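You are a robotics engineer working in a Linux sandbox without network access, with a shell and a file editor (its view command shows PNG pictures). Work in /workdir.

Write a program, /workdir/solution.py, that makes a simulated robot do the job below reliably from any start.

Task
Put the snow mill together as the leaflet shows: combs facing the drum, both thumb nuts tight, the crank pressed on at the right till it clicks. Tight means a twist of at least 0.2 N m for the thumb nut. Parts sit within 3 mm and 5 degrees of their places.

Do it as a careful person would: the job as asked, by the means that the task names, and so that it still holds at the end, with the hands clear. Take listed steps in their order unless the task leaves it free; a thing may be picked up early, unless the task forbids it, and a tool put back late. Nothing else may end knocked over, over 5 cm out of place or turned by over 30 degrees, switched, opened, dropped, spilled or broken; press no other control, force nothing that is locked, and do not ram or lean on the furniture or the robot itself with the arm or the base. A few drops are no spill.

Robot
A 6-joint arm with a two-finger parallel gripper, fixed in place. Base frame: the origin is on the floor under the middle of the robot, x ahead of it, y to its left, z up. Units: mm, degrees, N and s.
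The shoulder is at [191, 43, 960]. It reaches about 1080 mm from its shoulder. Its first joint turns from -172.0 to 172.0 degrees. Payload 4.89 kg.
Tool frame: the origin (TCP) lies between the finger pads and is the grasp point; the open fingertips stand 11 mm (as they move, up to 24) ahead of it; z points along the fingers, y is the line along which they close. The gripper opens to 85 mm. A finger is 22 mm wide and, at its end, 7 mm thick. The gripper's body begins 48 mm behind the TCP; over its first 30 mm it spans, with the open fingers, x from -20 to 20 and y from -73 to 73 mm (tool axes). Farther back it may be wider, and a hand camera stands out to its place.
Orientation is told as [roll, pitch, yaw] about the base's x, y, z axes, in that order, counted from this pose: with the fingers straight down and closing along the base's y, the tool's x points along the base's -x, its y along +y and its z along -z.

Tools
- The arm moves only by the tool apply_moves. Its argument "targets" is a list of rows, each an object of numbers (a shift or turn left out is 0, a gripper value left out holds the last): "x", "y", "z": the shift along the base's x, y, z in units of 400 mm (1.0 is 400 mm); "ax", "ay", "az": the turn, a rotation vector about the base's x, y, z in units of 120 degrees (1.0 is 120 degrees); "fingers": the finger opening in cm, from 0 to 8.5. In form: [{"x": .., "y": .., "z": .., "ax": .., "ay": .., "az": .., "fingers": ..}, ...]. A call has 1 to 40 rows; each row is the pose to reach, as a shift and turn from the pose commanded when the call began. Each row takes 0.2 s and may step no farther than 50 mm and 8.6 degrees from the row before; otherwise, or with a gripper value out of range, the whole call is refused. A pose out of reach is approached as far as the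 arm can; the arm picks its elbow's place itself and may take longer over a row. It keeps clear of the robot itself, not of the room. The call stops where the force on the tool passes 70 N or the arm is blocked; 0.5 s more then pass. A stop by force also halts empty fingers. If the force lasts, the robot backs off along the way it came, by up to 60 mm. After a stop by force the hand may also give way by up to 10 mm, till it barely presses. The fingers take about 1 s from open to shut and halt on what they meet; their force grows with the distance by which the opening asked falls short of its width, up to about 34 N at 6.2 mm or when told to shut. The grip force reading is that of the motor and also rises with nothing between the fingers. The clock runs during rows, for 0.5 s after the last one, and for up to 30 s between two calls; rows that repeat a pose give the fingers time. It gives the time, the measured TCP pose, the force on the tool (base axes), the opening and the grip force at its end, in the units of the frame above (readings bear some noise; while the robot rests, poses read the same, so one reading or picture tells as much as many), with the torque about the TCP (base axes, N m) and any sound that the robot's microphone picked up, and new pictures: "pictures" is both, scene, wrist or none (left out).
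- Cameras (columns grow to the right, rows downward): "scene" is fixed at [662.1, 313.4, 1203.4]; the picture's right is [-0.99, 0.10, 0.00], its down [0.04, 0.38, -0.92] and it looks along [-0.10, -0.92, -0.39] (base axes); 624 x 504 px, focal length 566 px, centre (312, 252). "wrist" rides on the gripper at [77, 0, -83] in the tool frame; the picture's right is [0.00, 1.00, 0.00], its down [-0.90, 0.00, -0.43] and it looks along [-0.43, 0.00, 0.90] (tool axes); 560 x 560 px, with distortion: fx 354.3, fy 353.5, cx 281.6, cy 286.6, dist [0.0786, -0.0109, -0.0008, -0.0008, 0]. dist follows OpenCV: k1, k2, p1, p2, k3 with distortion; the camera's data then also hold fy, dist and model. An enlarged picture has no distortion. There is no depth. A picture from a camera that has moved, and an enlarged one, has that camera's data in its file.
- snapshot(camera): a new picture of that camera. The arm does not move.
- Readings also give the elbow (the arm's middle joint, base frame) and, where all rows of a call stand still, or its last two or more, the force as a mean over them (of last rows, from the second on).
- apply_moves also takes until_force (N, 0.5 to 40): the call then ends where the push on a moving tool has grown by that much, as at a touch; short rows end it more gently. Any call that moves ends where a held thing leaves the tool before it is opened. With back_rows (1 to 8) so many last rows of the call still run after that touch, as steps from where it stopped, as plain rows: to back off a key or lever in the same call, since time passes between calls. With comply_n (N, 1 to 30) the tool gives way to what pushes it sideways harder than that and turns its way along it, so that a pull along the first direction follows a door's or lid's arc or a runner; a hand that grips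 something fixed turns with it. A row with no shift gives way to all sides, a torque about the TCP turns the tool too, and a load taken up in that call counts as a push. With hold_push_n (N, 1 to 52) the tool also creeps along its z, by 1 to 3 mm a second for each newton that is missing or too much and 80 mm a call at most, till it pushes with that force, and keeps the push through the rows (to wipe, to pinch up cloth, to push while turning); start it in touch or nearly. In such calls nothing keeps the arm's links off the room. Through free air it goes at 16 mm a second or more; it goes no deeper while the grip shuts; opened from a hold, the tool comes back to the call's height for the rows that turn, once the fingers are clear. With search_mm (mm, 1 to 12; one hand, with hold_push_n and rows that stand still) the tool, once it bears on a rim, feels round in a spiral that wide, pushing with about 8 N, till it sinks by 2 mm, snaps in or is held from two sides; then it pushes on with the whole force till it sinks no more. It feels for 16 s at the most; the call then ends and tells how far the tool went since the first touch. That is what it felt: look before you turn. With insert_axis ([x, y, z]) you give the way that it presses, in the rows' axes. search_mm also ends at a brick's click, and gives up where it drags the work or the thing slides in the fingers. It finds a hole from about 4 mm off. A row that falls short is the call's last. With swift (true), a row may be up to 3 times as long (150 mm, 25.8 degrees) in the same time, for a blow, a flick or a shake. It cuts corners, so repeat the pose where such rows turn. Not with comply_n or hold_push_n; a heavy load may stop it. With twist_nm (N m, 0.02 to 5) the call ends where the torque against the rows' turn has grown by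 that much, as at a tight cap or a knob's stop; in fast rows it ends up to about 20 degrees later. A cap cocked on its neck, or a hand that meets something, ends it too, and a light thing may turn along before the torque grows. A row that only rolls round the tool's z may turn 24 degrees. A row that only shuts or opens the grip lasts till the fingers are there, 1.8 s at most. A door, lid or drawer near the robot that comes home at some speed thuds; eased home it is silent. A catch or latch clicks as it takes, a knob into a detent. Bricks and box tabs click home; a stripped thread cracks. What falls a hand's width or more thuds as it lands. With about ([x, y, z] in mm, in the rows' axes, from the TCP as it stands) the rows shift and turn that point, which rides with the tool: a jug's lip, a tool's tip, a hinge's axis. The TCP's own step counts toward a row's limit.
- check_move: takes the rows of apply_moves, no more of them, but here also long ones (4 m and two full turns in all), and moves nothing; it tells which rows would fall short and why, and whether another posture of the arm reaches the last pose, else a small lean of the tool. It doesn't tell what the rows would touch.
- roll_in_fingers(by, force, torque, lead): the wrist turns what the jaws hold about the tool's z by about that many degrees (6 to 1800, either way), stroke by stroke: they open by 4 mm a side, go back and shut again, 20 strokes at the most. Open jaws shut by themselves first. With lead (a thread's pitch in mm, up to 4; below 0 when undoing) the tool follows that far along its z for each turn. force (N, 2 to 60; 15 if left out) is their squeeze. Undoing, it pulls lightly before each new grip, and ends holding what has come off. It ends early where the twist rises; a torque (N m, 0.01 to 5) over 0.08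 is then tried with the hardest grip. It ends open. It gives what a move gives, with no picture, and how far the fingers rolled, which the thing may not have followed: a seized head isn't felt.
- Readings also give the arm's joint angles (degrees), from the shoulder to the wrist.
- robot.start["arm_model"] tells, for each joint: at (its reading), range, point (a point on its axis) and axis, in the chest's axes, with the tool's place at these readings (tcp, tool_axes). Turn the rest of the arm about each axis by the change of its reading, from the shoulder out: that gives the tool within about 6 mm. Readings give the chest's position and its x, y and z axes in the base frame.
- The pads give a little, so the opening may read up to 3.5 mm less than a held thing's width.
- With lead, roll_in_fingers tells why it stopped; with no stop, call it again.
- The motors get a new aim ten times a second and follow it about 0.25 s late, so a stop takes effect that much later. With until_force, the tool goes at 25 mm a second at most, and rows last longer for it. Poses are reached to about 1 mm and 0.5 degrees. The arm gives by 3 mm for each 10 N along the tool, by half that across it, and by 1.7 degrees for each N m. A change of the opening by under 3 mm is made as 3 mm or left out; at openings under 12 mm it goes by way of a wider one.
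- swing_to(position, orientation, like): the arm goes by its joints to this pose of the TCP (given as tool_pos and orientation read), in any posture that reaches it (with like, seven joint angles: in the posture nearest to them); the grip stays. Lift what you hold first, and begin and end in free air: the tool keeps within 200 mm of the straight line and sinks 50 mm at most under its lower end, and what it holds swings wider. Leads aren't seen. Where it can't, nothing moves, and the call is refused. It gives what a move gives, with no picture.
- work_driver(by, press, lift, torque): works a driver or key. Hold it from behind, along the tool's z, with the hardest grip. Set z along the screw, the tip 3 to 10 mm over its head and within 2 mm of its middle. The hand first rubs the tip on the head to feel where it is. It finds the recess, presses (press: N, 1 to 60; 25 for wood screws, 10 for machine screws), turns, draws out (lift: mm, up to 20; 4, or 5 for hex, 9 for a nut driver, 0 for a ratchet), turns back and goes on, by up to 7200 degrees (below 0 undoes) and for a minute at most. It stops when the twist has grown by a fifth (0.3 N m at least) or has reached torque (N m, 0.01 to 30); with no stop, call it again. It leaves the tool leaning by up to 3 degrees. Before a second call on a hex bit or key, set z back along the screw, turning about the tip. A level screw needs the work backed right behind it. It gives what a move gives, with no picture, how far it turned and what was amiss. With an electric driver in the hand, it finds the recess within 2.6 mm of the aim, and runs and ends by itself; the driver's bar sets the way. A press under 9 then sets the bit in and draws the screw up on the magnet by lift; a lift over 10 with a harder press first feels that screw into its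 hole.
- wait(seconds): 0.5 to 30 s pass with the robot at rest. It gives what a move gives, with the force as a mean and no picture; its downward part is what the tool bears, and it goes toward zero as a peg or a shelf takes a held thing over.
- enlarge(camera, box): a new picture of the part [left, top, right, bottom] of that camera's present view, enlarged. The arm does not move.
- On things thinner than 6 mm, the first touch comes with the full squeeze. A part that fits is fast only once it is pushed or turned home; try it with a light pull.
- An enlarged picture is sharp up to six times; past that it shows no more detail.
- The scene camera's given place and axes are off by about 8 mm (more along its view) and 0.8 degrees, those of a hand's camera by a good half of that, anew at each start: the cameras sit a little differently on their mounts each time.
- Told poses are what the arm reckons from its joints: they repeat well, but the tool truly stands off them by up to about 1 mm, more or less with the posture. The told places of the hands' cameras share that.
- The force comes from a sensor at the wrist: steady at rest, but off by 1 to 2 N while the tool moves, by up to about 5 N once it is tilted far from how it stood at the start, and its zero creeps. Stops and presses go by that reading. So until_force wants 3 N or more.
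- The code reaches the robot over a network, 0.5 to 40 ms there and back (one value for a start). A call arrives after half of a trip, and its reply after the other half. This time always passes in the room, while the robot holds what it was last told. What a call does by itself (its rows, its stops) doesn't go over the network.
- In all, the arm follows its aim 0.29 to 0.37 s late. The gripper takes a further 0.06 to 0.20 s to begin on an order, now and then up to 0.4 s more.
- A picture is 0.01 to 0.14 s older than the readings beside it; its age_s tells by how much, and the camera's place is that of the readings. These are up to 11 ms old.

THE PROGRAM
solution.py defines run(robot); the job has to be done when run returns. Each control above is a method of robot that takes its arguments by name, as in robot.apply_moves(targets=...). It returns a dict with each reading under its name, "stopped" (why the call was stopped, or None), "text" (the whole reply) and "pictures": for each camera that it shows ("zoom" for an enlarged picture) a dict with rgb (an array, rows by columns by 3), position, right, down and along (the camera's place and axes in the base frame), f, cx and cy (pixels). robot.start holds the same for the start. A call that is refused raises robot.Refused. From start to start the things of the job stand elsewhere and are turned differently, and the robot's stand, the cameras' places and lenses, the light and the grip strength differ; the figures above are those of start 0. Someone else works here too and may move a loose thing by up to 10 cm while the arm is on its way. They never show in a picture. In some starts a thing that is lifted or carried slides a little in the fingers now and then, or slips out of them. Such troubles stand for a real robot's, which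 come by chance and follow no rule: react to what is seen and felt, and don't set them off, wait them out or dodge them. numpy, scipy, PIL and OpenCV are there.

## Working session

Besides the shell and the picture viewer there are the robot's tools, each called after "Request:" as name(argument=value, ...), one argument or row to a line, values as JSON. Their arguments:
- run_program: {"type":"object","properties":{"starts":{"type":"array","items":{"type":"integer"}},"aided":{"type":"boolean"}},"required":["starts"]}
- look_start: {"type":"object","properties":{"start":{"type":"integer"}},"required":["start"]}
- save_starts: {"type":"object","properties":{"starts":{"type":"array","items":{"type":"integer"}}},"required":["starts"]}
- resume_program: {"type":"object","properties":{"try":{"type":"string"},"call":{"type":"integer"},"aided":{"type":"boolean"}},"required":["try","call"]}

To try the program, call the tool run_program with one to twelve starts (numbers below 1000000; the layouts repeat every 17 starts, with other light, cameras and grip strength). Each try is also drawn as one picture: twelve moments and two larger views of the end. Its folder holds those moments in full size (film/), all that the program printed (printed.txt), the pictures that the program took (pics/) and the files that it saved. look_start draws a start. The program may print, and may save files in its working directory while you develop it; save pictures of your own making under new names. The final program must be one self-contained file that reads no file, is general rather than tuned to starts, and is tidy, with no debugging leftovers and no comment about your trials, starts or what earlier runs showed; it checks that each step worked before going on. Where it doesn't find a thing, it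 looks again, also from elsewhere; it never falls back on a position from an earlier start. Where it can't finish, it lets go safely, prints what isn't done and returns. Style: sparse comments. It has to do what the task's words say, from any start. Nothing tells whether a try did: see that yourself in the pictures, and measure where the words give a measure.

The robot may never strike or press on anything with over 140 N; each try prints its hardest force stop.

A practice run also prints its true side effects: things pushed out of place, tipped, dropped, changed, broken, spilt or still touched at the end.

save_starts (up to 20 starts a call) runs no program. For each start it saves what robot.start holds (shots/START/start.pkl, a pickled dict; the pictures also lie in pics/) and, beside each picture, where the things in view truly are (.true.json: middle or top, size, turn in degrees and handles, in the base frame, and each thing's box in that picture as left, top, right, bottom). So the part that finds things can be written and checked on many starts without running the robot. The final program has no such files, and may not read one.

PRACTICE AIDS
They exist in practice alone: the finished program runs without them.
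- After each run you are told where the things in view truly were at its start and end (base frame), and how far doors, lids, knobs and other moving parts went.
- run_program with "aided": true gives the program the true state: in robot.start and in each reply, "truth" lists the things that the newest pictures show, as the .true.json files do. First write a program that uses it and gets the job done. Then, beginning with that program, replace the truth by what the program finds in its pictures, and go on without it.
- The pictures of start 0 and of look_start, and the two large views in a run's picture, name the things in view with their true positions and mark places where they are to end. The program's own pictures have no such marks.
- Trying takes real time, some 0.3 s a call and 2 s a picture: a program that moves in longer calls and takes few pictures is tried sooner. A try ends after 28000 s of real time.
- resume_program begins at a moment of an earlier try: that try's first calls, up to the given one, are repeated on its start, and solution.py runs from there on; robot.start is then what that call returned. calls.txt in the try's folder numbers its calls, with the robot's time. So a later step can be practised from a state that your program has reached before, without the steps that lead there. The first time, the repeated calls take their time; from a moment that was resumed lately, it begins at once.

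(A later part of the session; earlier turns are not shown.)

Request:
run_program(
  starts=[85,86,87,88,89,90,91,92,93],
)

```text
start 85: the program ran to its end; ended at 1810 s after 950 calls; force stops 0; side effects: none; picture: runs/033_start85/film.png
truly, at the start (base frame, mm): snow screen middle [646.0, -268.0, 751.0], turned -97.0 degrees; snow drawer middle [756.0, -569.0, 766.0], turned -155.0 degrees; brass bearing middle [670.0, -425.0, 748.0], turned -57.0 degrees; bearing keeper middle [739.0, -392.0, 750.0], turned 155.0 degrees; steel comb middle [457.0, -439.0, 770.0], turned 162.0 degrees; brass bearing middle [676.0, -683.0, 748.0], turned 47.0 degrees; bearing keeper middle [836.0, -455.0, 750.0], turned 129.0 degrees; steel comb middle [359.0, -514.0, 770.0], turned 154.0 degrees; toothed drum middle [254.0, -593.0, 773.0], turned 123.0 degrees; mill hopper middle [501.0, -763.0, 765.0], turned -126.0 degrees; hopper lid middle [327.0, -705.0, 756.0], turned -121.0 degrees; thumb nut middle [569.0, -450.0, 749.0], turned -160.0 degrees; thumb nut middle [445.0, -519.0, 749.0], turned 1.0 degrees; mill crank middle [422.0, -620.0, 751.0], turned -125.0 degrees
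truly, at the end (base frame, mm): snow screen middle [582.0, -567.0, 817.0], turned -135.0 degrees; snow drawer middle [583.0, -569.0, 772.0], turned -135.0 degrees; brass bearing middle [558.0, -609.0, 832.0], turned -135.0 degrees; bearing keeper middle [558.0, -609.0, 850.0], turned -135.0 degrees; toothed drum middle [584.0, -582.0, 840.0], turned 135.0 degrees; mill hopper middle [590.0, -576.0, 885.0], turned -135.0 degrees; hopper lid middle [590.0, -577.0, 918.0], turned -135.0 degrees; thumb nut middle [562.0, -494.0, 873.0], turned 165.0 degrees; thumb nut middle [619.0, -658.0, 873.0], turned -18.0 degrees; mill crank middle [528.0, -642.0, 808.0], turned -45.0 degrees; leaflet middle [804.0, -782.0, 873.0], turned -136.0 degrees
cpu 90

start 86: the program ran to its end; ended at 1781 s after 1035 calls; force stops 0; side effects: none; picture: runs/033_start86/film.png
truly, at the start (base frame, mm): snow screen middle [353.0, -430.0, 751.0], turned 109.0 degrees; snow drawer middle [492.0, -709.0, 766.0], turned 38.0 degrees; brass bearing middle [490.0, -468.0, 748.0], turned 45.0 degrees; bearing keeper middle [564.0, -632.0, 750.0], turned -43.0 degrees; steel comb middle [239.0, -531.0, 770.0], turned -124.0 degrees; brass bearing middle [256.0, -703.0, 748.0], turned -77.0 degrees; bearing keeper middle [588.0, -495.0, 750.0], turned 91.0 degrees; steel comb middle [154.0, -601.0, 770.0], turned -131.0 degrees; toothed drum middle [27.0, -672.0, 773.0], turned 128.0 degrees; mill hopper middle [269.0, -848.0, 765.0], turned -50.0 degrees; hopper lid middle [84.0, -767.0, 756.0], turned 151.0 degrees; thumb nut middle [453.0, -577.0, 749.0], turned -179.0 degrees; thumb nut middle [419.0, -517.0, 749.0], turned 113.0 degrees; mill crank middle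 [165.0, -684.0, 751.0], turned -137.0 degrees; drum rest middle [33.0, -666.0, 757.0], turned -142.0 degrees
truly, at the end (base frame, mm): snow screen middle [370.0, -637.0, 817.0], turned -135.0 degrees; snow drawer middle [371.0, -640.0, 772.0], turned -135.0 degrees; bearing keeper middle [411.0, -615.0, 850.0], turned 45.0 degrees; brass bearing middle [411.0, -614.0, 832.0], turned -135.0 degrees; toothed drum middle [372.0, -653.0, 840.0], turned 135.0 degrees; mill hopper middle [378.0, -647.0, 885.0], turned 45.0 degrees; hopper lid middle [378.0, -647.0, 918.0], turned 135.0 degrees; thumb nut middle [406.0, -729.0, 873.0], turned 87.0 degrees; thumb nut middle [350.0, -565.0, 873.0], turned -75.0 degrees; mill crank middle [316.0, -713.0, 808.0], turned -44.0 degrees; leaflet middle [593.0, -862.0, 873.0], turned -135.0 degrees
   ! the arm stopped short: stopped in row 7: the held thing left the tool; the commanded pose is now the measured one (call 498, view 60)
   ! the thumb nut slipped out of the fingers (call 498, view 60)
cpu 104

start 87: the program ran to its end; ended at 1541 s after 915 calls; force stops 0; side effects: none; picture: runs/033_start87/film.png
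truly, at the start (base frame, mm): snow screen middle [556.0, -205.0, 751.0], turned -46.0 degrees; snow drawer middle [684.0, -353.0, 766.0], turned 18.0 degrees; brass bearing middle [298.0, -415.0, 748.0], turned 21.0 degrees; bearing keeper middle [603.0, -425.0, 750.0], turned -49.0 degrees; steel comb middle [445.0, -351.0, 770.0], turned -31.0 degrees; brass bearing middle [631.0, -239.0, 748.0], turned 152.0 degrees; bearing keeper middle [494.0, -291.0, 750.0], turned -47.0 degrees; steel comb middle [357.0, -375.0, 770.0], turned -11.0 degrees; toothed drum middle [128.0, -581.0, 773.0], turned 129.0 degrees; mill hopper middle [366.0, -799.0, 765.0], turned -61.0 degrees; hopper lid middle [252.0, -697.0, 756.0], turned -138.0 degrees; thumb nut middle [417.0, -424.0, 749.0], turned 77.0 degrees; thumb nut middle [372.0, -488.0, 749.0], turned -3.0 degrees; mill crank middle [358.0, -614.0, 751.0], turned -132.0 degrees; drum rest middle [135.0, -574.0, 757.0], turned -141.0 degrees
truly, at the end (base frame, mm): snow screen middle [475.0, -532.0, 817.0], turned -135.0 degrees; snow drawer middle [477.0, -535.0, 772.0], turned -135.0 degrees; brass bearing middle [452.0, -574.0, 832.0], turned -135.0 degrees; bearing keeper middle [452.0, -574.0, 850.0], turned 45.0 degrees; toothed drum middle [479.0, -546.0, 840.0], turned 135.0 degrees; mill hopper middle [484.0, -541.0, 885.0], turned 45.0 degrees; hopper lid middle [484.0, -541.0, 918.0], turned -135.0 degrees; thumb nut middle [456.0, -459.0, 873.0], turned 166.0 degrees; thumb nut middle [513.0, -623.0, 873.0], turned -16.0 degrees; mill crank middle [422.0, -607.0, 808.0], turned -45.0 degrees; leaflet middle [706.0, -645.0, 873.0], turned -143.0 degrees
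truly, parts that move: light switch rocker turns from -7 (shut) to 7 (open) degrees: 7 at the start, 7 to 7 on the way, 7 at the end
   ! the arm stopped short: stopped in row 4: the held thing left the tool; the commanded pose is now the measured one (call 437, view 56)
   ! the keeper slipped out of the fingers (call 437, view 56)
   ! the crank lies otherwise than thought (call 808, view 83)
cpu 94

start 88: the program ran to its end; ended at 1544 s after 936 calls; force stops 0; side effects: none; picture: runs/033_start88/film.png
truly, at the start (base frame, mm): snow screen middle [586.0, -295.0, 751.0], turned -153.0 degrees; snow drawer middle [655.0, -488.0, 766.0], turned -76.0 degrees; brass bearing middle [779.0, -539.0, 748.0], turned -148.0 degrees; bearing keeper middle [515.0, -365.0, 750.0], turned 54.0 degrees; steel comb middle [380.0, -428.0, 770.0], turned -122.0 degrees; brass bearing middle [466.0, -308.0, 748.0], turned -112.0 degrees; bearing keeper middle [644.0, -646.0, 750.0], turned -159.0 degrees; steel comb middle [302.0, -491.0, 770.0], turned -179.0 degrees; toothed drum middle [200.0, -570.0, 773.0], turned 133.0 degrees; mill hopper middle [419.0, -773.0, 765.0], turned 118.0 degrees; hopper lid middle [239.0, -699.0, 756.0], turned -130.0 degrees; thumb nut middle [526.0, -434.0, 749.0], turned 69.0 degrees; thumb nut middle [464.0, -398.0, 749.0], turned 175.0 degrees; mill crank middle [350.0, -624.0, 751.0], turned -131.0 degrees
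truly, at the end (base frame, mm): snow screen middle [511.0, -567.0, 817.0], turned -135.0 degrees; snow drawer middle [513.0, -569.0, 772.0], turned -135.0 degrees; brass bearing middle [552.0, -543.0, 832.0], turned -135.0 degrees; bearing keeper middle [552.0, -543.0, 850.0], turned 45.0 degrees; toothed drum middle [514.0, -582.0, 840.0], turned 135.0 degrees; mill hopper middle [519.0, -576.0, 885.0], turned -135.0 degrees; hopper lid middle [519.0, -577.0, 918.0], turned -135.0 degrees; thumb nut middle [491.0, -494.0, 873.0], turned 55.0 degrees; thumb nut middle [548.0, -658.0, 873.0], turned 143.0 degrees; mill crank middle [456.0, -641.0, 808.0], turned -44.0 degrees; leaflet middle [766.0, -743.0, 873.0], turned -136.0 degrees
truly, parts that move: light switch rocker turns from -7 (shut) to 7 (open) degrees: 7 at the start, 7 to 7 on the way, 7 at the end
   ! the arm stopped short: stopped in row 3: the held thing left the tool; the commanded pose is now the measured one (call 452, view 56)
   ! the keeper slipped out of the fingers (call 452, view 56)
cpu 87

start 89: the program ran to its end; ended at 1695 s after 1039 calls; force stops 0; side effects: none; picture: runs/033_start89/film.png
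truly, at the start (base frame, mm): snow screen middle [620.0, -494.0, 751.0], turned -127.0 degrees; snow drawer middle [736.0, -612.0, 766.0], turned -147.0 degrees; brass bearing middle [590.0, -335.0, 748.0], turned -126.0 degrees; bearing keeper middle [573.0, -569.0, 750.0], turned 144.0 degrees; steel comb middle [424.0, -531.0, 770.0], turned -132.0 degrees; brass bearing middle [666.0, -354.0, 748.0], turned -98.0 degrees; bearing keeper middle [842.0, -485.0, 750.0], turned 52.0 degrees; steel comb middle [346.0, -612.0, 770.0], turned -135.0 degrees; toothed drum middle [218.0, -720.0, 773.0], turned 129.0 degrees; mill hopper middle [435.0, -913.0, 765.0], turned -50.0 degrees; hopper lid middle [289.0, -837.0, 756.0], turned 44.0 degrees; thumb nut middle [512.0, -513.0, 749.0], turned -29.0 degrees; thumb nut middle [426.0, -590.0, 749.0], turned 43.0 degrees; mill crank middle [375.0, -756.0, 751.0], turned -130.0 degrees; drum rest middle [224.0, -714.0, 757.0], turned -141.0 degrees
truly, at the end (base frame, mm): snow screen middle [547.0, -673.0, 817.0], turned -135.0 degrees; snow drawer middle [548.0, -676.0, 772.0], turned -135.0 degrees; brass bearing middle [588.0, -649.0, 832.0], turned -135.0 degrees; bearing keeper middle [588.0, -650.0, 850.0], turned -135.0 degrees; toothed drum middle [550.0, -688.0, 840.0], turned 135.0 degrees; mill hopper middle [555.0, -682.0, 885.0], turned -135.0 degrees; hopper lid middle [555.0, -681.0, 918.0], turned 45.0 degrees; thumb nut middle [583.0, -764.0, 873.0], turned -63.0 degrees; thumb nut middle [527.0, -600.0, 873.0], turned 31.0 degrees; mill crank middle [492.0, -748.0, 808.0], turned -45.0 degrees; leaflet middle [774.0, -835.0, 873.0], turned -132.0 degrees
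   ! the thumb nut was missed by the fingers (call 802, view 64)
cpu 63

start 90: the program ran to its end; ended at 1546 s after 922 calls; force stops 0; side effects: none; picture: runs/033_start90/film.png
truly, at the start (base frame, mm): snow screen middle [611.0, -330.0, 751.0], turned 64.0 degrees; snow drawer middle [622.0, -529.0, 766.0], turned 140.0 degrees; brass bearing middle [501.0, -428.0, 748.0], turned 59.0 degrees; bearing keeper middle [469.0, -372.0, 750.0], turned -132.0 degrees; steel comb middle [345.0, -408.0, 770.0], turned -135.0 degrees; brass bearing middle [397.0, -434.0, 748.0], turned -107.0 degrees; bearing keeper middle [423.0, -270.0, 750.0], turned -89.0 degrees; steel comb middle [268.0, -476.0, 770.0], turned -30.0 degrees; toothed drum middle [157.0, -539.0, 773.0], turned 134.0 degrees; mill hopper middle [353.0, -775.0, 765.0], turned 18.0 degrees; hopper lid middle [152.0, -728.0, 756.0], turned 131.0 degrees; thumb nut middle [505.0, -515.0, 749.0], turned -34.0 degrees; thumb nut middle [363.0, -500.0, 749.0], turned 67.0 degrees; mill crank middle [251.0, -618.0, 751.0], turned -130.0 degrees; drum rest middle [163.0, -532.0, 757.0], turned -136.0 degrees
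truly, at the end (base frame, mm): snow screen middle [441.0, -567.0, 817.0], turned -135.0 degrees; snow drawer middle [442.0, -570.0, 772.0], turned -135.0 degrees; brass bearing middle [482.0, -543.0, 832.0], turned 45.0 degrees; bearing keeper middle [482.0, -543.0, 850.0], turned -135.0 degrees; toothed drum middle [443.0, -582.0, 840.0], turned 135.0 degrees; mill hopper middle [449.0, -576.0, 885.0], turned 45.0 degrees; hopper lid middle [449.0, -576.0, 918.0], turned 135.0 degrees; thumb nut middle [421.0, -494.0, 873.0], turned 5.0 degrees; thumb nut middle [477.0, -658.0, 873.0], turned 14.0 degrees; mill crank middle [385.0, -641.0, 808.0], turned -44.0 degrees; leaflet middle [670.0, -790.0, 873.0], turned -134.0 degrees; drum rest middle [163.0, -532.0, 757.0], turned -136.0 degrees
   ! the drawer is no longer there (call 154, view 24)
cpu 107

start 91: the program ran to its end; ended at 1426 s after 812 calls; force stops 0; side effects: none; picture: runs/033_start91/film.png
truly, at the start (base frame, mm): snow screen middle [689.0, -215.0, 751.0], turned 110.0 degrees; snow drawer middle [845.0, -313.0, 766.0], turned 24.0 degrees; brass bearing middle [380.0, -316.0, 748.0], turned -39.0 degrees; bearing keeper middle [510.0, -537.0, 750.0], turned -17.0 degrees; steel comb middle [539.0, -163.0, 770.0], turned 145.0 degrees; brass bearing middle [668.0, -573.0, 748.0], turned 174.0 degrees; bearing keeper middle [778.0, -417.0, 750.0], turned -51.0 degrees; steel comb middle [475.0, -312.0, 770.0], turned -53.0 degrees; toothed drum middle [269.0, -449.0, 773.0], turned 126.0 degrees; mill hopper middle [450.0, -673.0, 765.0], turned 26.0 degrees; hopper lid middle [323.0, -529.0, 756.0], turned -134.0 degrees; thumb nut middle [550.0, -264.0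, 749.0], turned -41.0 degrees; thumb nut middle [456.0, -392.0, 749.0], turned 49.0 degrees; mill crank middle [408.0, -452.0, 751.0], turned -129.0 degrees; drum rest middle [275.0, -443.0, 757.0], turned -144.0 degrees
truly, at the end (base frame, mm): snow screen middle [581.0, -427.0, 817.0], turned -135.0 degrees; snow drawer middle [584.0, -428.0, 772.0], turned -135.0 degrees; brass bearing middle [558.0, -468.0, 832.0], turned 45.0 degrees; bearing keeper middle [558.0, -468.0, 850.0], turned -135.0 degrees; toothed drum middle [585.0, -441.0, 840.0], turned 135.0 degrees; mill hopper middle [590.0, -435.0, 885.0], turned 45.0 degrees; hopper lid middle [590.0, -435.0, 918.0], turned -135.0 degrees; thumb nut middle [619.0, -517.0, 873.0], turned -85.0 degrees; thumb nut middle [562.0, -353.0, 873.0], turned 44.0 degrees; mill crank middle [527.0, -500.0, 808.0], turned -44.0 degrees; leaflet middle [805.0, -650.0, 873.0], turned -135.0 degrees
cpu 66

start 92: the program ran to its end; ended at 1411 s after 863 calls; force stops 0; side effects: none; picture: runs/033_start92/film.png
truly, at the start (base frame, mm): snow screen middle [587.0, -332.0, 751.0], turned -30.0 degrees; snow drawer middle [656.0, -588.0, 766.0], turned -57.0 degrees; brass bearing middle [272.0, -581.0, 748.0], turned 6.0 degrees; bearing keeper middle [335.0, -512.0, 750.0], turned 90.0 degrees; steel comb middle [517.0, -466.0, 770.0], turned 150.0 degrees; brass bearing middle [602.0, -488.0, 748.0], turned 129.0 degrees; bearing keeper middle [702.0, -440.0, 750.0], turned 101.0 degrees; steel comb middle [367.0, -559.0, 770.0], turned -132.0 degrees; toothed drum middle [212.0, -676.0, 773.0], turned 143.0 degrees; mill hopper middle [493.0, -832.0, 765.0], turned 149.0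 degrees; hopper lid middle [292.0, -807.0, 756.0], turned -118.0 degrees; thumb nut middle [446.0, -498.0, 749.0], turned -117.0 degrees; thumb nut middle [394.0, -609.0, 749.0], turned 23.0 degrees; mill crank middle [345.0, -699.0, 751.0], turned -139.0 degrees; drum rest middle [217.0, -668.0, 757.0], turned -127.0 degrees
truly, at the end (base frame, mm): snow screen middle [511.0, -638.0, 817.0], turned -135.0 degrees; snow drawer middle [512.0, -640.0, 772.0], turned -135.0 degrees; bearing keeper middle [553.0, -615.0, 850.0], turned 45.0 degrees; brass bearing middle [553.0, -615.0, 832.0], turned -135.0 degrees; toothed drum middle [514.0, -652.0, 840.0], turned 135.0 degrees; mill hopper middle [519.0, -646.0, 885.0], turned 45.0 degrees; hopper lid middle [520.0, -647.0, 918.0], turned -135.0 degrees; thumb nut middle [491.0, -565.0, 873.0], turned -127.0 degrees; thumb nut middle [548.0, -729.0, 873.0], turned 29.0 degrees; mill crank middle [457.0, -712.0, 808.0], turned -45.0 degrees; leaflet middle [782.0, -813.0, 873.0], turned -135.0 degrees
cpu 56

start 93: the program ran to its end; ended at 1339 s after 795 calls; force stops 0; side effects: none; picture: runs/033_start93/film.png
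truly, at the start (base frame, mm): snow screen middle [599.0, -395.0, 751.0], turned 44.0 degrees; snow drawer middle [670.0, -524.0, 766.0], turned -72.0 degrees; brass bearing middle [405.0, -567.0, 748.0], turned -60.0 degrees; bearing keeper middle [477.0, -371.0, 750.0], turned -31.0 degrees; steel comb middle [498.0, -455.0, 770.0], turned 55.0 degrees; brass bearing middle [502.0, -315.0, 748.0], turned -17.0 degrees; bearing keeper middle [707.0, -658.0, 750.0], turned 21.0 degrees; steel comb middle [324.0, -513.0, 770.0], turned -140.0 degrees; toothed drum middle [210.0, -664.0, 773.0], turned 128.0 degrees; mill hopper middle [418.0, -836.0, 765.0], turned 179.0 degrees; hopper lid middle [240.0, -781.0, 756.0], turned -135.0 degrees; thumb nut middle [522.0, -501.0, 749.0], turned 69.0 degrees; thumb nut middle [366.0, -597.0, 749.0], turned -133.0 degrees; mill crank middle [333.0, -680.0, 751.0], turned -131.0 degrees; turntable platter middle [820.0, -297.0, 756.0], turned 45.0 degrees
truly, at the end (base frame, mm): snow screen middle [511.0, -638.0, 817.0], turned -135.0 degrees; snow drawer middle [513.0, -640.0, 772.0], turned -135.0 degrees; brass bearing middle [552.0, -614.0, 832.0], turned 45.0 degrees; bearing keeper middle [552.0, -614.0, 850.0], turned 45.0 degrees; toothed drum middle [515.0, -652.0, 840.0], turned 135.0 degrees; mill hopper middle [519.0, -646.0, 885.0], turned -135.0 degrees; hopper lid middle [519.0, -647.0, 918.0], turned -135.0 degrees; thumb nut middle [548.0, -729.0, 873.0], turned 50.0 degrees; thumb nut middle [491.0, -565.0, 873.0], turned -140.0 degrees; mill crank middle [456.0, -712.0, 808.0], turned -43.0 degrees; leaflet middle [694.0, -900.0, 873.0], turned -136.0 degrees
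cpu 50
```

Request:
run_program(
  starts=[94,95,96,97,98,99,100,101],
)

```text
start 94: the program ran to its end; ended at 1778 s after 1071 calls; force stops 0; side effects: none; picture: runs/034_start94/film.png
truly, at the start (base frame, mm): snow screen middle [346.0, -304.0, 751.0], turned 2.0 degrees; snow drawer middle [439.0, -409.0, 766.0], turned -36.0 degrees; brass bearing middle [308.0, -426.0, 748.0], turned 70.0 degrees; bearing keeper middle [449.0, -592.0, 750.0], turned 42.0 degrees; steel comb middle [213.0, -377.0, 770.0], turned -161.0 degrees; brass bearing middle [360.0, -462.0, 748.0], turned 6.0 degrees; bearing keeper middle [378.0, -647.0, 750.0], turned 124.0 degrees; steel comb middle [115.0, -471.0, 770.0], turned 118.0 degrees; toothed drum middle [38.0, -555.0, 773.0], turned 134.0 degrees; mill hopper middle [226.0, -788.0, 765.0], turned -131.0 degrees; hopper lid middle [48.0, -713.0, 756.0], turned -117.0 degrees; thumb nut middle [200.0, -503.0, 749.0], turned 50.0 degrees; thumb nut middle [164.0, -648.0, 749.0], turned -126.0 degrees; mill crank middle [114.0, -585.0, 751.0], turned -133.0 degrees; drum rest middle [44.0, -548.0, 757.0], turned -136.0 degrees
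truly, at the end (base frame, mm): snow screen middle [298.0, -568.0, 817.0], turned -135.0 degrees; snow drawer middle [301.0, -569.0, 772.0], turned -135.0 degrees; brass bearing middle [340.0, -544.0, 832.0], turned 45.0 degrees; bearing keeper middle [340.0, -544.0, 850.0], turned -135.0 degrees; toothed drum middle [302.0, -582.0, 840.0], turned 135.0 degrees; mill hopper middle [307.0, -576.0, 885.0], turned -135.0 degrees; hopper lid middle [307.0, -576.0, 918.0], turned -45.0 degrees; thumb nut middle [279.0, -494.0, 873.0], turned 60.0 degrees; thumb nut middle [336.0, -658.0, 873.0], turned -136.0 degrees; mill crank middle [243.0, -641.0, 808.0], turned -43.0 degrees; leaflet middle [559.0, -700.0, 873.0], turned -139.0 degrees; drum rest middle [44.0, -548.0, 757.0], turned -136.0 degrees
truly, parts that move: light switch rocker turns from -7 (shut) to 7 (open) degrees: 7 at the start, 7 to 7 on the way, 7 at the end
   ! the drawer was missed by the fingers (call 138, view 26)
   ! the bearing does not go in (call 363, view 47)
   ! the bearing does not go in (call 423, view 49)
cpu 85

start 95: the program ran to its end; ended at 1686 s after 1011 calls; force stops 0; side effects: none; picture: runs/034_start95/film.png
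truly, at the start (base frame, mm): snow screen middle [646.0, -436.0, 751.0], turned 121.0 degrees; snow drawer middle [820.0, -492.0, 766.0], turned 30.0 degrees; brass bearing middle [385.0, -456.0, 748.0], turned 38.0 degrees; bearing keeper middle [719.0, -519.0, 750.0], turned -89.0 degrees; steel comb middle [498.0, -460.0, 770.0], turned -144.0 degrees; brass bearing middle [545.0, -383.0, 748.0], turned -27.0 degrees; bearing keeper middle [703.0, -237.0, 750.0], turned 91.0 degrees; steel comb middle [360.0, -505.0, 770.0], turned -23.0 degrees; toothed drum middle [226.0, -618.0, 773.0], turned 135.0 degrees; mill hopper middle [398.0, -784.0, 765.0], turned -40.0 degrees; hopper lid middle [280.0, -716.0, 756.0], turned -136.0 degrees; thumb nut middle [577.0, -508.0, 749.0], turned -60.0 degrees; thumb nut middle [423.0, -556.0, 749.0], turned 63.0 degrees; mill crank middle [375.0, -638.0, 751.0], turned -145.0 degrees
truly, at the end (base frame, mm): snow screen middle [547.0, -602.0, 817.0], turned -135.0 degrees; snow drawer middle [548.0, -605.0, 772.0], turned -135.0 degrees; brass bearing middle [523.0, -644.0, 832.0], turned 45.0 degrees; bearing keeper middle [523.0, -644.0, 850.0], turned 45.0 degrees; toothed drum middle [549.0, -617.0, 840.0], turned 135.0 degrees; mill hopper middle [555.0, -612.0, 885.0], turned 45.0 degrees; hopper lid middle [555.0, -611.0, 918.0], turned -135.0 degrees; thumb nut middle [527.0, -530.0, 873.0], turned 163.0 degrees; thumb nut middle [583.0, -694.0, 873.0], turned 49.0 degrees; mill crank middle [491.0, -676.0, 808.0], turned -44.0 degrees; leaflet middle [695.0, -891.0, 873.0], turned -137.0 degrees
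cpu 62

start 96: the program ran to its end; ended at 1411 s after 833 calls; force stops 0; side effects: none; picture: runs/034_start96/film.png
truly, at the start (base frame, mm): snow screen middle [582.0, -213.0, 751.0], turned 151.0 degrees; snow drawer middle [677.0, -494.0, 766.0], turned -33.0 degrees; brass bearing middle [308.0, -385.0, 748.0], turned -30.0 degrees; bearing keeper middle [391.0, -556.0, 750.0], turned 58.0 degrees; steel comb middle [462.0, -325.0, 770.0], turned -110.0 degrees; brass bearing middle [394.0, -312.0, 748.0], turned 145.0 degrees; bearing keeper middle [622.0, -419.0, 750.0], turned 64.0 degrees; steel comb middle [329.0, -420.0, 770.0], turned -135.0 degrees; toothed drum middle [214.0, -506.0, 773.0], turned 142.0 degrees; mill hopper middle [467.0, -678.0, 765.0], turned -120.0 degrees; hopper lid middle [248.0, -620.0, 756.0], turned -144.0 degrees; thumb nut middle [539.0, -330.0, 749.0], turned -36.0 degrees; thumb nut middle [392.0, -431.0, 749.0], turned -117.0 degrees; mill crank middle [332.0, -517.0, 751.0], turned -132.0 degrees
truly, at the end (base frame, mm): snow screen middle [511.0, -497.0, 817.0], turned -135.0 degrees; snow drawer middle [512.0, -499.0, 772.0], turned -135.0 degrees; brass bearing middle [552.0, -473.0, 832.0], turned 45.0 degrees; bearing keeper middle [552.0, -473.0, 850.0], turned 45.0 degrees; toothed drum middle [514.0, -512.0, 840.0], turned 135.0 degrees; mill hopper middle [519.0, -505.0, 885.0], turned -135.0 degrees; hopper lid middle [520.0, -506.0, 918.0], turned -135.0 degrees; thumb nut middle [491.0, -424.0, 873.0], turned -73.0 degrees; thumb nut middle [548.0, -588.0, 873.0], turned -138.0 degrees; mill crank middle [456.0, -571.0, 808.0], turned -44.0 degrees; leaflet middle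 [734.0, -719.0, 873.0], turned -134.0 degrees
cpu 48

start 97: the program ran to its end; ended at 1608 s after 1001 calls; force stops 0; side effects: none; picture: runs/034_start97/film.png
truly, at the start (base frame, mm): snow screen middle [809.0, -345.0, 751.0], turned 44.0 degrees; snow drawer middle [913.0, -446.0, 766.0], turned -134.0 degrees; brass bearing middle [861.0, -297.0, 748.0], turned 44.0 degrees; bearing keeper middle [821.0, -541.0, 750.0], turned 11.0 degrees; steel comb middle [562.0, -376.0, 770.0], turned 12.0 degrees; brass bearing middle [777.0, -434.0, 748.0], turned 37.0 degrees; bearing keeper middle [735.0, -476.0, 750.0], turned -128.0 degrees; steel comb middle [505.0, -499.0, 770.0], turned 125.0 degrees; toothed drum middle [350.0, -562.0, 773.0], turned 137.0 degrees; mill hopper middle [576.0, -744.0, 765.0], turned 33.0 degrees; hopper lid middle [362.0, -692.0, 756.0], turned -123.0 degrees; thumb nut middle [641.0, -424.0, 749.0], turned -85.0 degrees; thumb nut middle [580.0, -461.0, 749.0], turned -129.0 degrees; mill crank middle [465.0, -586.0, 751.0], turned -128.0 degrees; drum rest middle [355.0, -554.0, 757.0], turned -133.0 degrees
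truly, at the end (base frame, mm): snow screen middle [652.0, -567.0, 817.0], turned -135.0 degrees; snow drawer middle [653.0, -570.0, 772.0], turned -135.0 degrees; brass bearing middle [694.0, -544.0, 832.0], turned 45.0 degrees; bearing keeper middle [694.0, -544.0, 850.0], turned 45.0 degrees; toothed drum middle [656.0, -582.0, 840.0], turned 135.0 degrees; mill hopper middle [662.0, -576.0, 885.0], turned 45.0 degrees; hopper lid middle [661.0, -576.0, 918.0], turned -135.0 degrees; thumb nut middle [689.0, -658.0, 873.0], turned -119.0 degrees; thumb nut middle [633.0, -494.0, 873.0], turned -132.0 degrees; mill crank middle [597.0, -640.0, 808.0], turned -43.0 degrees; leaflet middle [856.0, -793.0, 873.0], turned -136.0 degrees
cpu 57

start 98: the program ran to its end; ended at 1364 s after 782 calls; force stops 0; side effects: none; picture: runs/034_start98/film.png
truly, at the start (base frame, mm): snow screen middle [575.0, -222.0, 751.0], turned -51.0 degrees; snow drawer middle [777.0, -376.0, 766.0], turned -50.0 degrees; brass bearing middle [643.0, -383.0, 748.0], turned 139.0 degrees; bearing keeper middle [543.0, -316.0, 750.0], turned -144.0 degrees; steel comb middle [514.0, -355.0, 770.0], turned 132.0 degrees; brass bearing middle [591.0, -360.0, 748.0], turned -31.0 degrees; bearing keeper middle [385.0, -428.0, 750.0], turned -158.0 degrees; steel comb middle [441.0, -368.0, 770.0], turned 133.0 degrees; toothed drum middle [219.0, -577.0, 773.0], turned 127.0 degrees; mill hopper middle [443.0, -713.0, 765.0], turned 140.0 degrees; hopper lid middle [269.0, -657.0, 756.0], turned -130.0 degrees; thumb nut middle [649.0, -443.0, 749.0], turned -130.0 degrees; thumb nut middle [438.0, -451.0, 749.0], turned -46.0 degrees; mill crank middle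 [382.0, -579.0, 751.0], turned -117.0 degrees; drum rest middle [226.0, -571.0, 757.0], turned -143.0 degrees
truly, at the end (base frame, mm): snow screen middle [547.0, -532.0, 817.0], turned -135.0 degrees; snow drawer middle [548.0, -534.0, 772.0], turned -135.0 degrees; brass bearing middle [588.0, -508.0, 832.0], turned -135.0 degrees; bearing keeper middle [588.0, -508.0, 850.0], turned -135.0 degrees; toothed drum middle [550.0, -546.0, 840.0], turned 135.0 degrees; mill hopper middle [555.0, -541.0, 885.0], turned -135.0 degrees; hopper lid middle [555.0, -541.0, 918.0], turned -135.0 degrees; thumb nut middle [527.0, -459.0, 873.0], turned -165.0 degrees; thumb nut middle [583.0, -623.0, 873.0], turned -69.0 degrees; mill crank middle [493.0, -607.0, 808.0], turned -44.0 degrees; leaflet middle [799.0, -639.0, 873.0], turned -132.0 degrees
cpu 45

start 99: the program ran to its end; ended at 1483 s after 906 calls; force stops 0; side effects: none; picture: runs/034_start99/film.png
truly, at the start (base frame, mm): snow screen middle [596.0, -368.0, 751.0], turned 44.0 degrees; snow drawer middle [760.0, -447.0, 766.0], turned 40.0 degrees; brass bearing middle [521.0, -264.0, 748.0], turned 107.0 degrees; bearing keeper middle [568.0, -464.0, 750.0], turned -160.0 degrees; steel comb middle [400.0, -462.0, 770.0], turned 145.0 degrees; brass bearing middle [439.0, -347.0, 748.0], turned -41.0 degrees; bearing keeper middle [611.0, -205.0, 750.0], turned 53.0 degrees; steel comb middle [261.0, -520.0, 770.0], turned 142.0 degrees; toothed drum middle [173.0, -620.0, 773.0], turned 151.0 degrees; mill hopper middle [421.0, -769.0, 765.0], turned 77.0 degrees; hopper lid middle [242.0, -700.0, 756.0], turned -122.0 degrees; thumb nut middle [430.0, -427.0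, 749.0], turned 135.0 degrees; thumb nut middle [361.0, -504.0, 749.0], turned 107.0 degrees; mill crank middle [341.0, -630.0, 751.0], turned -139.0 degrees; drum rest middle [176.0, -612.0, 757.0], turned -119.0 degrees
truly, at the end (base frame, mm): snow screen middle [511.0, -567.0, 817.0], turned -135.0 degrees; snow drawer middle [512.0, -569.0, 772.0], turned -135.0 degrees; brass bearing middle [552.0, -543.0, 832.0], turned 45.0 degrees; bearing keeper middle [552.0, -543.0, 850.0], turned -135.0 degrees; toothed drum middle [514.0, -582.0, 840.0], turned 135.0 degrees; mill hopper middle [520.0, -576.0, 885.0], turned 45.0 degrees; hopper lid middle [519.0, -576.0, 918.0], turned -135.0 degrees; thumb nut middle [548.0, -658.0, 873.0], turned 118.0 degrees; thumb nut middle [491.0, -494.0, 873.0], turned 60.0 degrees; mill crank middle [457.0, -642.0, 808.0], turned -44.0 degrees; leaflet middle [734.0, -791.0, 873.0], turned -135.0 degrees
   ! the thumb nut was missed by the fingers (call 511, view 62)
cpu 59

start 100: the program ran to its end; ended at 1804 s after 1016 calls; force stops 0; side effects: none; picture: runs/034_start100/film.png
truly, at the start (base frame, mm): snow screen middle [626.0, -652.0, 751.0], turned -75.0 degrees; snow drawer middle [493.0, -840.0, 766.0], turned -122.0 degrees; brass bearing middle [483.0, -709.0, 748.0], turned -115.0 degrees; bearing keeper middle [543.0, -570.0, 750.0], turned 125.0 degrees; steel comb middle [521.0, -456.0, 770.0], turned -42.0 degrees; brass bearing middle [533.0, -736.0, 748.0], turned -136.0 degrees; bearing keeper middle [235.0, -636.0, 750.0], turned -145.0 degrees; steel comb middle [445.0, -397.0, 770.0], turned -91.0 degrees; toothed drum middle [346.0, -284.0, 773.0],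 turned 46.0 degrees; mill hopper middle [179.0, -482.0, 765.0], turned 51.0 degrees; hopper lid middle [213.0, -327.0, 756.0], turned 151.0 degrees; thumb nut middle [490.0, -517.0, 749.0], turned -164.0 degrees; thumb nut middle [427.0, -488.0, 749.0], turned 55.0 degrees; mill crank middle [300.0, -413.0, 751.0], turned 140.0 degrees; drum rest middle [353.0, -289.0, 757.0], turned 136.0 degrees
truly, at the end (base frame, mm): snow screen middle [352.0, -582.0, 817.0], turned 135.0 degrees; snow drawer middle [351.0, -582.0, 772.0], turned 133.0 degrees; bearing keeper middle [310.0, -558.0, 850.0], turned 135.0 degrees; brass bearing middle [310.0, -558.0, 832.0], turned 135.0 degrees; toothed drum middle [338.0, -585.0, 840.0], turned 45.0 degrees; mill hopper middle [343.0, -590.0, 885.0], turned -45.0 degrees; hopper lid middle [343.0, -591.0, 918.0], turned 135.0 degrees; thumb nut middle [425.0, -562.0, 873.0], turned -166.0 degrees; thumb nut middle [261.0, -619.0, 873.0], turned -3.0 degrees; mill crank middle [279.0, -527.0, 808.0], turned -130.0 degrees; leaflet middle [115.0, -728.0, 873.0], turned 139.0 degrees
   ! the arm stopped short: stopped in row 1: the held thing left the tool; the commanded pose is now the measured one (call 136, view 26)
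   ! the thumb nut slipped out of the fingers (call 136, view 26)
   ! the arm stopped short: stopped in row 4: the held thing left the tool; the commanded pose is now the measured one (call 382, view 53)
   ! the comb slipped out of the fingers (call 382, view 53)
cpu 136

start 101: the program ran to its end; ended at 2617 s after 1689 calls; force stops 0; side effects: none; picture: runs/034_start101/film.png
truly, at the start (base frame, mm): snow screen middle [532.0, -250.0, 751.0], turned -118.0 degrees; snow drawer middle [630.0, -522.0, 766.0], turned -36.0 degrees; brass bearing middle [505.0, -687.0, 748.0], turned 121.0 degrees; bearing keeper middle [630.0, -393.0, 750.0], turned -174.0 degrees; steel comb middle [431.0, -384.0, 770.0], turned -75.0 degrees; brass bearing middle [531.0, -465.0, 748.0], turned -136.0 degrees; bearing keeper middle [734.0, -478.0, 750.0], turned 111.0 degrees; steel comb middle [248.0, -444.0, 770.0], turned 16.0 degrees; toothed drum middle [175.0, -549.0, 773.0], turned 137.0 degrees; mill hopper middle [337.0, -799.0, 765.0], turned 90.0 degrees; hopper lid middle [170.0, -696.0, 756.0], turned -97.0 degrees; thumb nut middle [312.0, -476.0, 749.0], turned -47.0 degrees; thumb nut middle [334.0, -531.0, 749.0], turned 15.0 degrees; mill crank middle [262.0, -609.0, 751.0], turned -116.0 degrees; speed knob middle [742.0, 0.0, 750.0], turned 45.0 degrees; turntable platter middle [750.0, -226.0, 756.0], turned 45.0 degrees
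truly, at the end (base frame, mm): snow screen middle [532.0, -250.0, 751.0], turned -118.0 degrees; snow drawer middle [633.0, -534.0, 766.0], turned 15.0 degrees; brass bearing middle [505.0, -687.0, 748.0], turned 121.0 degrees; bearing keeper middle [630.0, -393.0, 750.0], turned -174.0 degrees; steel comb middle [431.0, -384.0, 770.0], turned -75.0 degrees; brass bearing middle [531.0, -465.0, 748.0], turned -136.0 degrees; bearing keeper middle [734.0, -478.0, 750.0], turned 111.0 degrees; steel comb middle [248.0, -444.0, 770.0], turned 16.0 degrees; toothed drum middle [175.0, -549.0, 773.0], turned 137.0 degrees; mill hopper middle [337.0, -799.0, 765.0], turned 90.0 degrees; hopper lid middle [170.0, -696.0, 756.0], turned -97.0 degrees; thumb nut middle [304.0, -486.0, 751.0], turned -51.0 degrees; thumb nut middle [506.0, -378.0, 749.0], turned 35.0 degrees; mill crank middle [262.0, -609.0, 751.0], turned -116.0 degrees; leaflet middle [738.0, -682.0, 873.0], turned -133.0 degrees; turntable platter middle [750.0, -226.0, 756.0], turned 45.0 degrees
truly, parts that move: light switch rocker turns from -7 (shut) to 7 (open) degrees: 7 at the start, 7 to 7 on the way, 7 at the end
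   ! the arm stopped short: stopped in row 4: the held thing left the tool; the commanded pose is now the measured one (call 107, view 20)
   ! the thumb nut slipped out of the fingers (call 107, view 20)
   ! the drawer is not where the fingers went for it (call 140, view 27)
   ! the arm stopped short: out of reach (call 141, view 27)
   ! the arm stopped short: out of reach (call 142, view 27)
   ! no way to bring the drawer to the mill (call 433, view 53)
   ! no way to bring the drawer to the mill (call 718, view 75)
   ! no way to bring the drawer to the mill (call 996, view 97)
   ! no way to bring the drawer to the mill (call 1279, view 119)
   ! something lies where the drawer was to be put down (call 1394, view 129)
   ! something lies where the drawer was to be put down (call 1401, view 130)
   ! no way to bring the drawer to the mill (call 1687, view 153)
FAILED Stuck(Failed('no way to bring the drawer to the mill')) [('_nattempt', 2049), ('attempt', 1942)]
Stopped: no way to bring the drawer to the mill. Not fitted: drawer, screen, right bearing, left bearing, back comb, front comb, drum, right keeper, left keeper, hopper, back thumb nut, front thumb nut, crank, lid
cpu 595
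```

```bash
cd /workdir && grep -v "^  review" runs/034_start101/log.txt | cut -c1-260 | head -70; echo; grep -v "^  review" runs/034_start94/log.txt | sed -n '/step 2 /,/step 4 /p' | cut -c1-200
```

```text
CAL [ 449.5  -576.17  739.38    0.13   -0.02 -134.91] [-2.99  2.49  7.47  0.27 -0.04 -0.54] 0.8015782736971833
  == step 0 call 65 view 17
park thumb nut [-180. -100.    0.    0.    0.    0.] 0.0 0 [ 0.  0. 18.] 27.2
  locate thumb nut 0.78 [-0.3  -0.34  0.01  0.01 -0.01 -5.86]
  grip thumb nut 26.8 27.2 [ 0.  -0.1  0.6]
  regard [0.49 0.72 0.64] [-0.6   0.02 -0.18 -0.01  0.11  0.  ] [-0.45  0.22 -0.38]
park thumb nut [180. -40.   0.   0.   0.   0.] 0.0 0 [ 0.  0. 18.] 27.2
  locate thumb nut 0.8 [-0.41 -0.59 -0.02 -0.    0.    1.36]
  grip thumb nut 24.9 27.2 [0.3 0.3 0.4]
   ~ 151.1 107 {'stopped': 'stopped in row 4: the held thing left the tool; the commanded pose is now the measured one'}
   ! the arm stopped short: stopped in row 4: the held thing left the tool; the commanded pose is now the measured one (call 107, view 20)
   ! the thumb nut slipped out of the fingers (call 107, view 20)
park drawer [-180.   70.    0.    0.    0.  180.] 0.4 0 [ 0.  0. 18.] 12
  locate drawer 0.85 [-0.72  0.18  0.12 -0.   -0.    0.14]
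   ! the drawer is not where the fingers went for it (call 140, view 27)
   ! the arm stopped short: out of reach (call 141, view 27)
   ! the arm stopped short: out of reach (call 142, view 27)
park drawer [-150.  100.    0.    0.    0.   90.] 2.0 0 [ 0.  0. 18.] 12
  locate drawer 0.85 [-0.13  0.08  0.3  -0.   -0.   -0.08]
  grip drawer 12.0 12 [-0.2 -0.1  0.8]
  regard [0.47 0.93 0.83] [-0.15  0.1  -0.2   0.07 -0.12 -0.  ] [-0.17 -0.48 -0.58]
park drawer [-150.  100.    0.    0.    0.   90.] 0.6 0 [ 0.  0. 18.] 12
  locate drawer 0.84 [-0.05 -0.24  0.23 -0.    0.    0.16]
  grip drawer 12.0 12 [-0.1  0.1  0.2]
  regard [0.47 0.9  0.81] [-0.26 -0.01 -0.17  0.24  0.06  0.03] [-0.37  0.26 -0.95]
park drawer [-150.  100.    0.    0.    0.   90.] 0.6 0 [ 0.  0. 18.] 12
  locate drawer 0.84 [ 0.65  0.37  0.38 -0.   -0.   -0.29]
  grip drawer 12.0 12 [ 0.  -0.1  0.3]
  regard [0.47 0.92 0.81] [0.26 0.01 0.08 0.14 0.05 0.08] [-0.43  0.06 -0.77]
park drawer [-150.  100.    0.    0.    0.   90.] 0.6 0 [ 0.  0. 18.] 12
  locate drawer 0.85 [ 0.29 -0.21  0.31 -0.   -0.   -0.04]
  grip drawer 12.0 12 [-0.4  0.1  0.7]
  regard [0.47 0.92 0.83] [-0.15 -0.02 -0.07  0.37  0.05 -0.13] [-0.48 -0.19 -0.95]
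park drawer [-150.  100.    0.    0.    0.   90.] 0.6 0 [ 0.  0. 18.] 12
  locate drawer 0.83 [ 0.66  1.07  0.54 -0.   -0.   -0.44]
  grip drawer 12.0 12 [-0.8 -0.1  0.6]
  regard [0.47 0.91 0.83] [-0.22 -0.   -0.1   0.21  0.07 -0.1 ] [-0.58  0.19 -0.43]
park drawer [-150.  100.    0.    0.    0.   90.] 0.6 0 [ 0.  0. 18.] 12
  locate drawer 0.84 [-0.24  0.52  0.09 -0.   -0.    0.02]
  grip drawer 12.0 12 [-0.4  0.5  0.6]
  regard [0.47 0.92 0.82] [-0.24 -0.02 -0.32  0.14  0.09  0.14] [-0.33  0.   -0.8 ]
park drawer [-150.  100.    0.    0.    0.   90.] 0.6 0 [ 0.  0. 18.] 12
  locate drawer 0.84 [ 0.44 -0.11  0.22 -0.    0.   -0.08]
  grip drawer 12.0 12 [0.  0.  0.6]
  regard [0.47 0.89 0.82] [ 0.37 -0.06 -0.16 -0.23  0.17 -0.1 ] [-0.47 -0.42 -0.76]
park drawer [-150.  100.    0.    0.    0.   90.] 0.6 0 [ 0.  0. 18.] 12
  locate drawer 0.85 [ 0.43 -0.01  0.22 -0.   -0.    0.2 ]
  grip drawer 12.0 12 [-0.1 -0.4  0.2]
  regard [0.47 0.91 0.84] [-0.15 -0.02 -0.18 -0.    0.09  0.06] [-0.44 -0.07 -0.62]
park drawer [-150.  100.    0.    0.    0.   90.] 0.6 0 [ 0.  0. 18.] 12
  locate drawer 0.84 [-0.42  0.09  0.27 -0.   -0.    0.09]
  grip drawer 12.0 12 [-0.7 -0.2  0.8]
  regard [0.47 0.93 0.83] [-0.12 -0.01 -0.28  0.04  0.09  0.23] [-0.33  0.07 -0.75]
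park drawer [-150.  100.    0.    0.    0.   90.] 0.6 0 [ 0.  0. 18.] 12
  locate drawer 0.85 [-1.06 -0.36  0.49 -0.   -0.    0.25]
  grip drawer 12.0 12 [-0.6  0.   0.8]
  regard [0.47 0.9  0.8 ] [-0.23 -0.03  0.21  0.03  0.11 -0.13] [-0.28  0.3  -0.57]
   ! no way to bring the drawer to the mill (call 433, view 53)
park drawer [-165.   92.    0.    0.    0.  150.] 0.6 0 [ 0.  0. 18.] 12
  locate drawer 0.85 [ 0.12  0.27  0.46 -0.   -0.   -0.02]
  grip drawer 12.0 12 [-0.7 -0.5  0.5]
  regard [0.47 0.95 0.85] [-0.45  0.07 -0.03  0.13  0.13  0.16] [-0.92 -0.03 -0.24]
park drawer [-165.   92.    0.    0.    0.  150.] 0.3 0 [ 0.  0. 18.] 12
  locate drawer 0.85 [ 0.34  0.71  0.47 -0.    0.   -0.39]
  grip drawer 12.0 12 [-0.6 -0.5  0.7]
  regard [0.47 0.92 0.82] [-0.11  0.08  0.01  0.24  0.14 -0.19] [-0.62 -0.33 -0.57]
park drawer [-165.   92.    0.    0.    0.  150.] 0.3 0 [ 0.  0. 18.] 12
  locate drawer 0.85 [ 0.07  0.4   0.39 -0.    0.   -0.03]
  grip drawer 12.0 12 [-0.2 -0.4  0.6]
  regard [0.47 0.91 0.81] [-0.4   0.08  0.18 -0.28  0.09  0.25] [-0.48  0.37 -0.6 ]

  == step 2 call 253 view 40
fetch bearing 2.1 0 27.2
  locate bearing 0.5 [-0.43 -0.15 -0.04  0.    0.   -0.02]
  grip bearing 19.4 19.2 [0.2 0.1 0.5]
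  regard [0.36 0.59 0.54] [ 0.05  0.06  0.14 -0.04  0.35  0.06] [ 0.25  0.09 -0.19]
  mill [-0.37  0.1   0.17 -0.03  0.01  0.  ] 0.79
  lower [0. 0.] [-0.08  0.2   0.15  0.01  0.03 -0.2 ]
  confirm bearing [-0.53 -0.02  0.46 -0.1  -0.11 -0.21] 0.93 0.42
  == step 3 call 290 view 44
fetch bearing 8.1 24 35.2
  locate bearing 0.64 [ 0.41 -0.56 -0.04 -0.    0.   -0.21]
  grip bearing 19.4 19.2 [-0.4 -0.2 -0.2]
  regard [0.36 0.57 0.62] [-3.24  0.07  2.91 -0.   -6.58  0.02] [-0.08  0.37 -0.43]
  mill [ 0.22  0.39  0.36 -0.01 -0.04  0.07] 0.79
  lower [0. 0.] [ 0.55  1.22 27.87  0.13 -0.32 -0.07]
  lower [-0.55  0.  ] [-0.68 -0.49 32.22 -0.17  0.11 -0.12]
  lower [ 0.   -0.55] [ 0.36  0.74 28.79  0.03 -0.15  0.23]
  lower [0.   0.55] [ 0.1   1.02 19.37  0.13 -0.15 -0.17]
  lower [-0.55  0.55] [-0.67 -0.03 32.79  0.03  0.02  0.13]
  lower [0.55 0.55] [ 0.25  1.14 19.86  0.23  0.02  0.03]
  lower [0.  1.1] [ 0.17  1.16 19.37  0.13  0.02 -0.07]
  lower [0.55 0.  ] [ 0.72  1.43 27.98  0.13  0.02 -0.07]
  lower [-0.55  1.1 ] [-0.17  1.3  20.07  0.13  0.11 -0.12]
   ! the bearing does not go in (call 363, view 47)
  regard [0.36 0.65 0.59] [ 0.03  0.06 -0.05 -0.2  -0.18  0.03] [ 0.16  0.55 -0.44]
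  mill [ 0.22 -0.02  0.16  0.02  0.    0.02] 0.72
  lower [0. 0.] [-0.3   0.7  29.33 -0.02 -0.03 -0.25]
  lower [-0.55  0.  ] [-0.35  1.4  29.03 -0.02  0.05 -0.3 ]
  lower [ 0.   -0.55] [-0.51  0.61 29.62  0.07 -0.03  0.25]
  lower [0.   0.55] [-0.06  1.24 29.02  0.07  0.05  0.2 ]
  lower [0.55 0.  ] [ 0.56  1.84 27.89  0.27  0.05  0.1 ]
  lower [ 0.55 -0.55] [-0.01  0.48 29.97  0.37  0.05  0.1 ]
  lower [0.55 0.55] [ 0.35  0.89 29.42  0.07 -0.12  0.  ]
  lower [1.1 0. ] [ 1.28 -0.72 32.04 -0.02  0.14 -0.35]
  lower [ 1.1  -0.55] [ 1.29 -0.1  32.42  0.07  0.05  0.3 ]
   ! the bearing does not go in (call 423, view 49)
  regard [0.36 0.68 0.65] [ 0.1  -0.29 -0.1   0.21 -0.01 -0.23] [-0.1   0.32 -0.52]
fetch bearing 0.1 0 35.2
  locate bearing 0.5 [ 0.25 -1.51  0.16 -0.   -0.   -0.13]
  grip bearing 19.4 19.2 [-0.3  0.3  0.5]
  regard [0.36 0.62 0.54] [ 0.09  0.07 -0.35  0.09  0.42  0.13] [ 0.18  0.21 -0.53]
  mill [ 0.17 -0.03  0.28 -0.02 -0.01 -0.01] 0.79
  lower [0. 0.] [ 0.12  0.15 -0.08 -0.31 -0.08 -0.06]
  confirm bearing [ 0.36 -0.24  0.38 -0.06 -0.04 -0.02] 0.99 0.45
  == step 4 call 471 view 54
```

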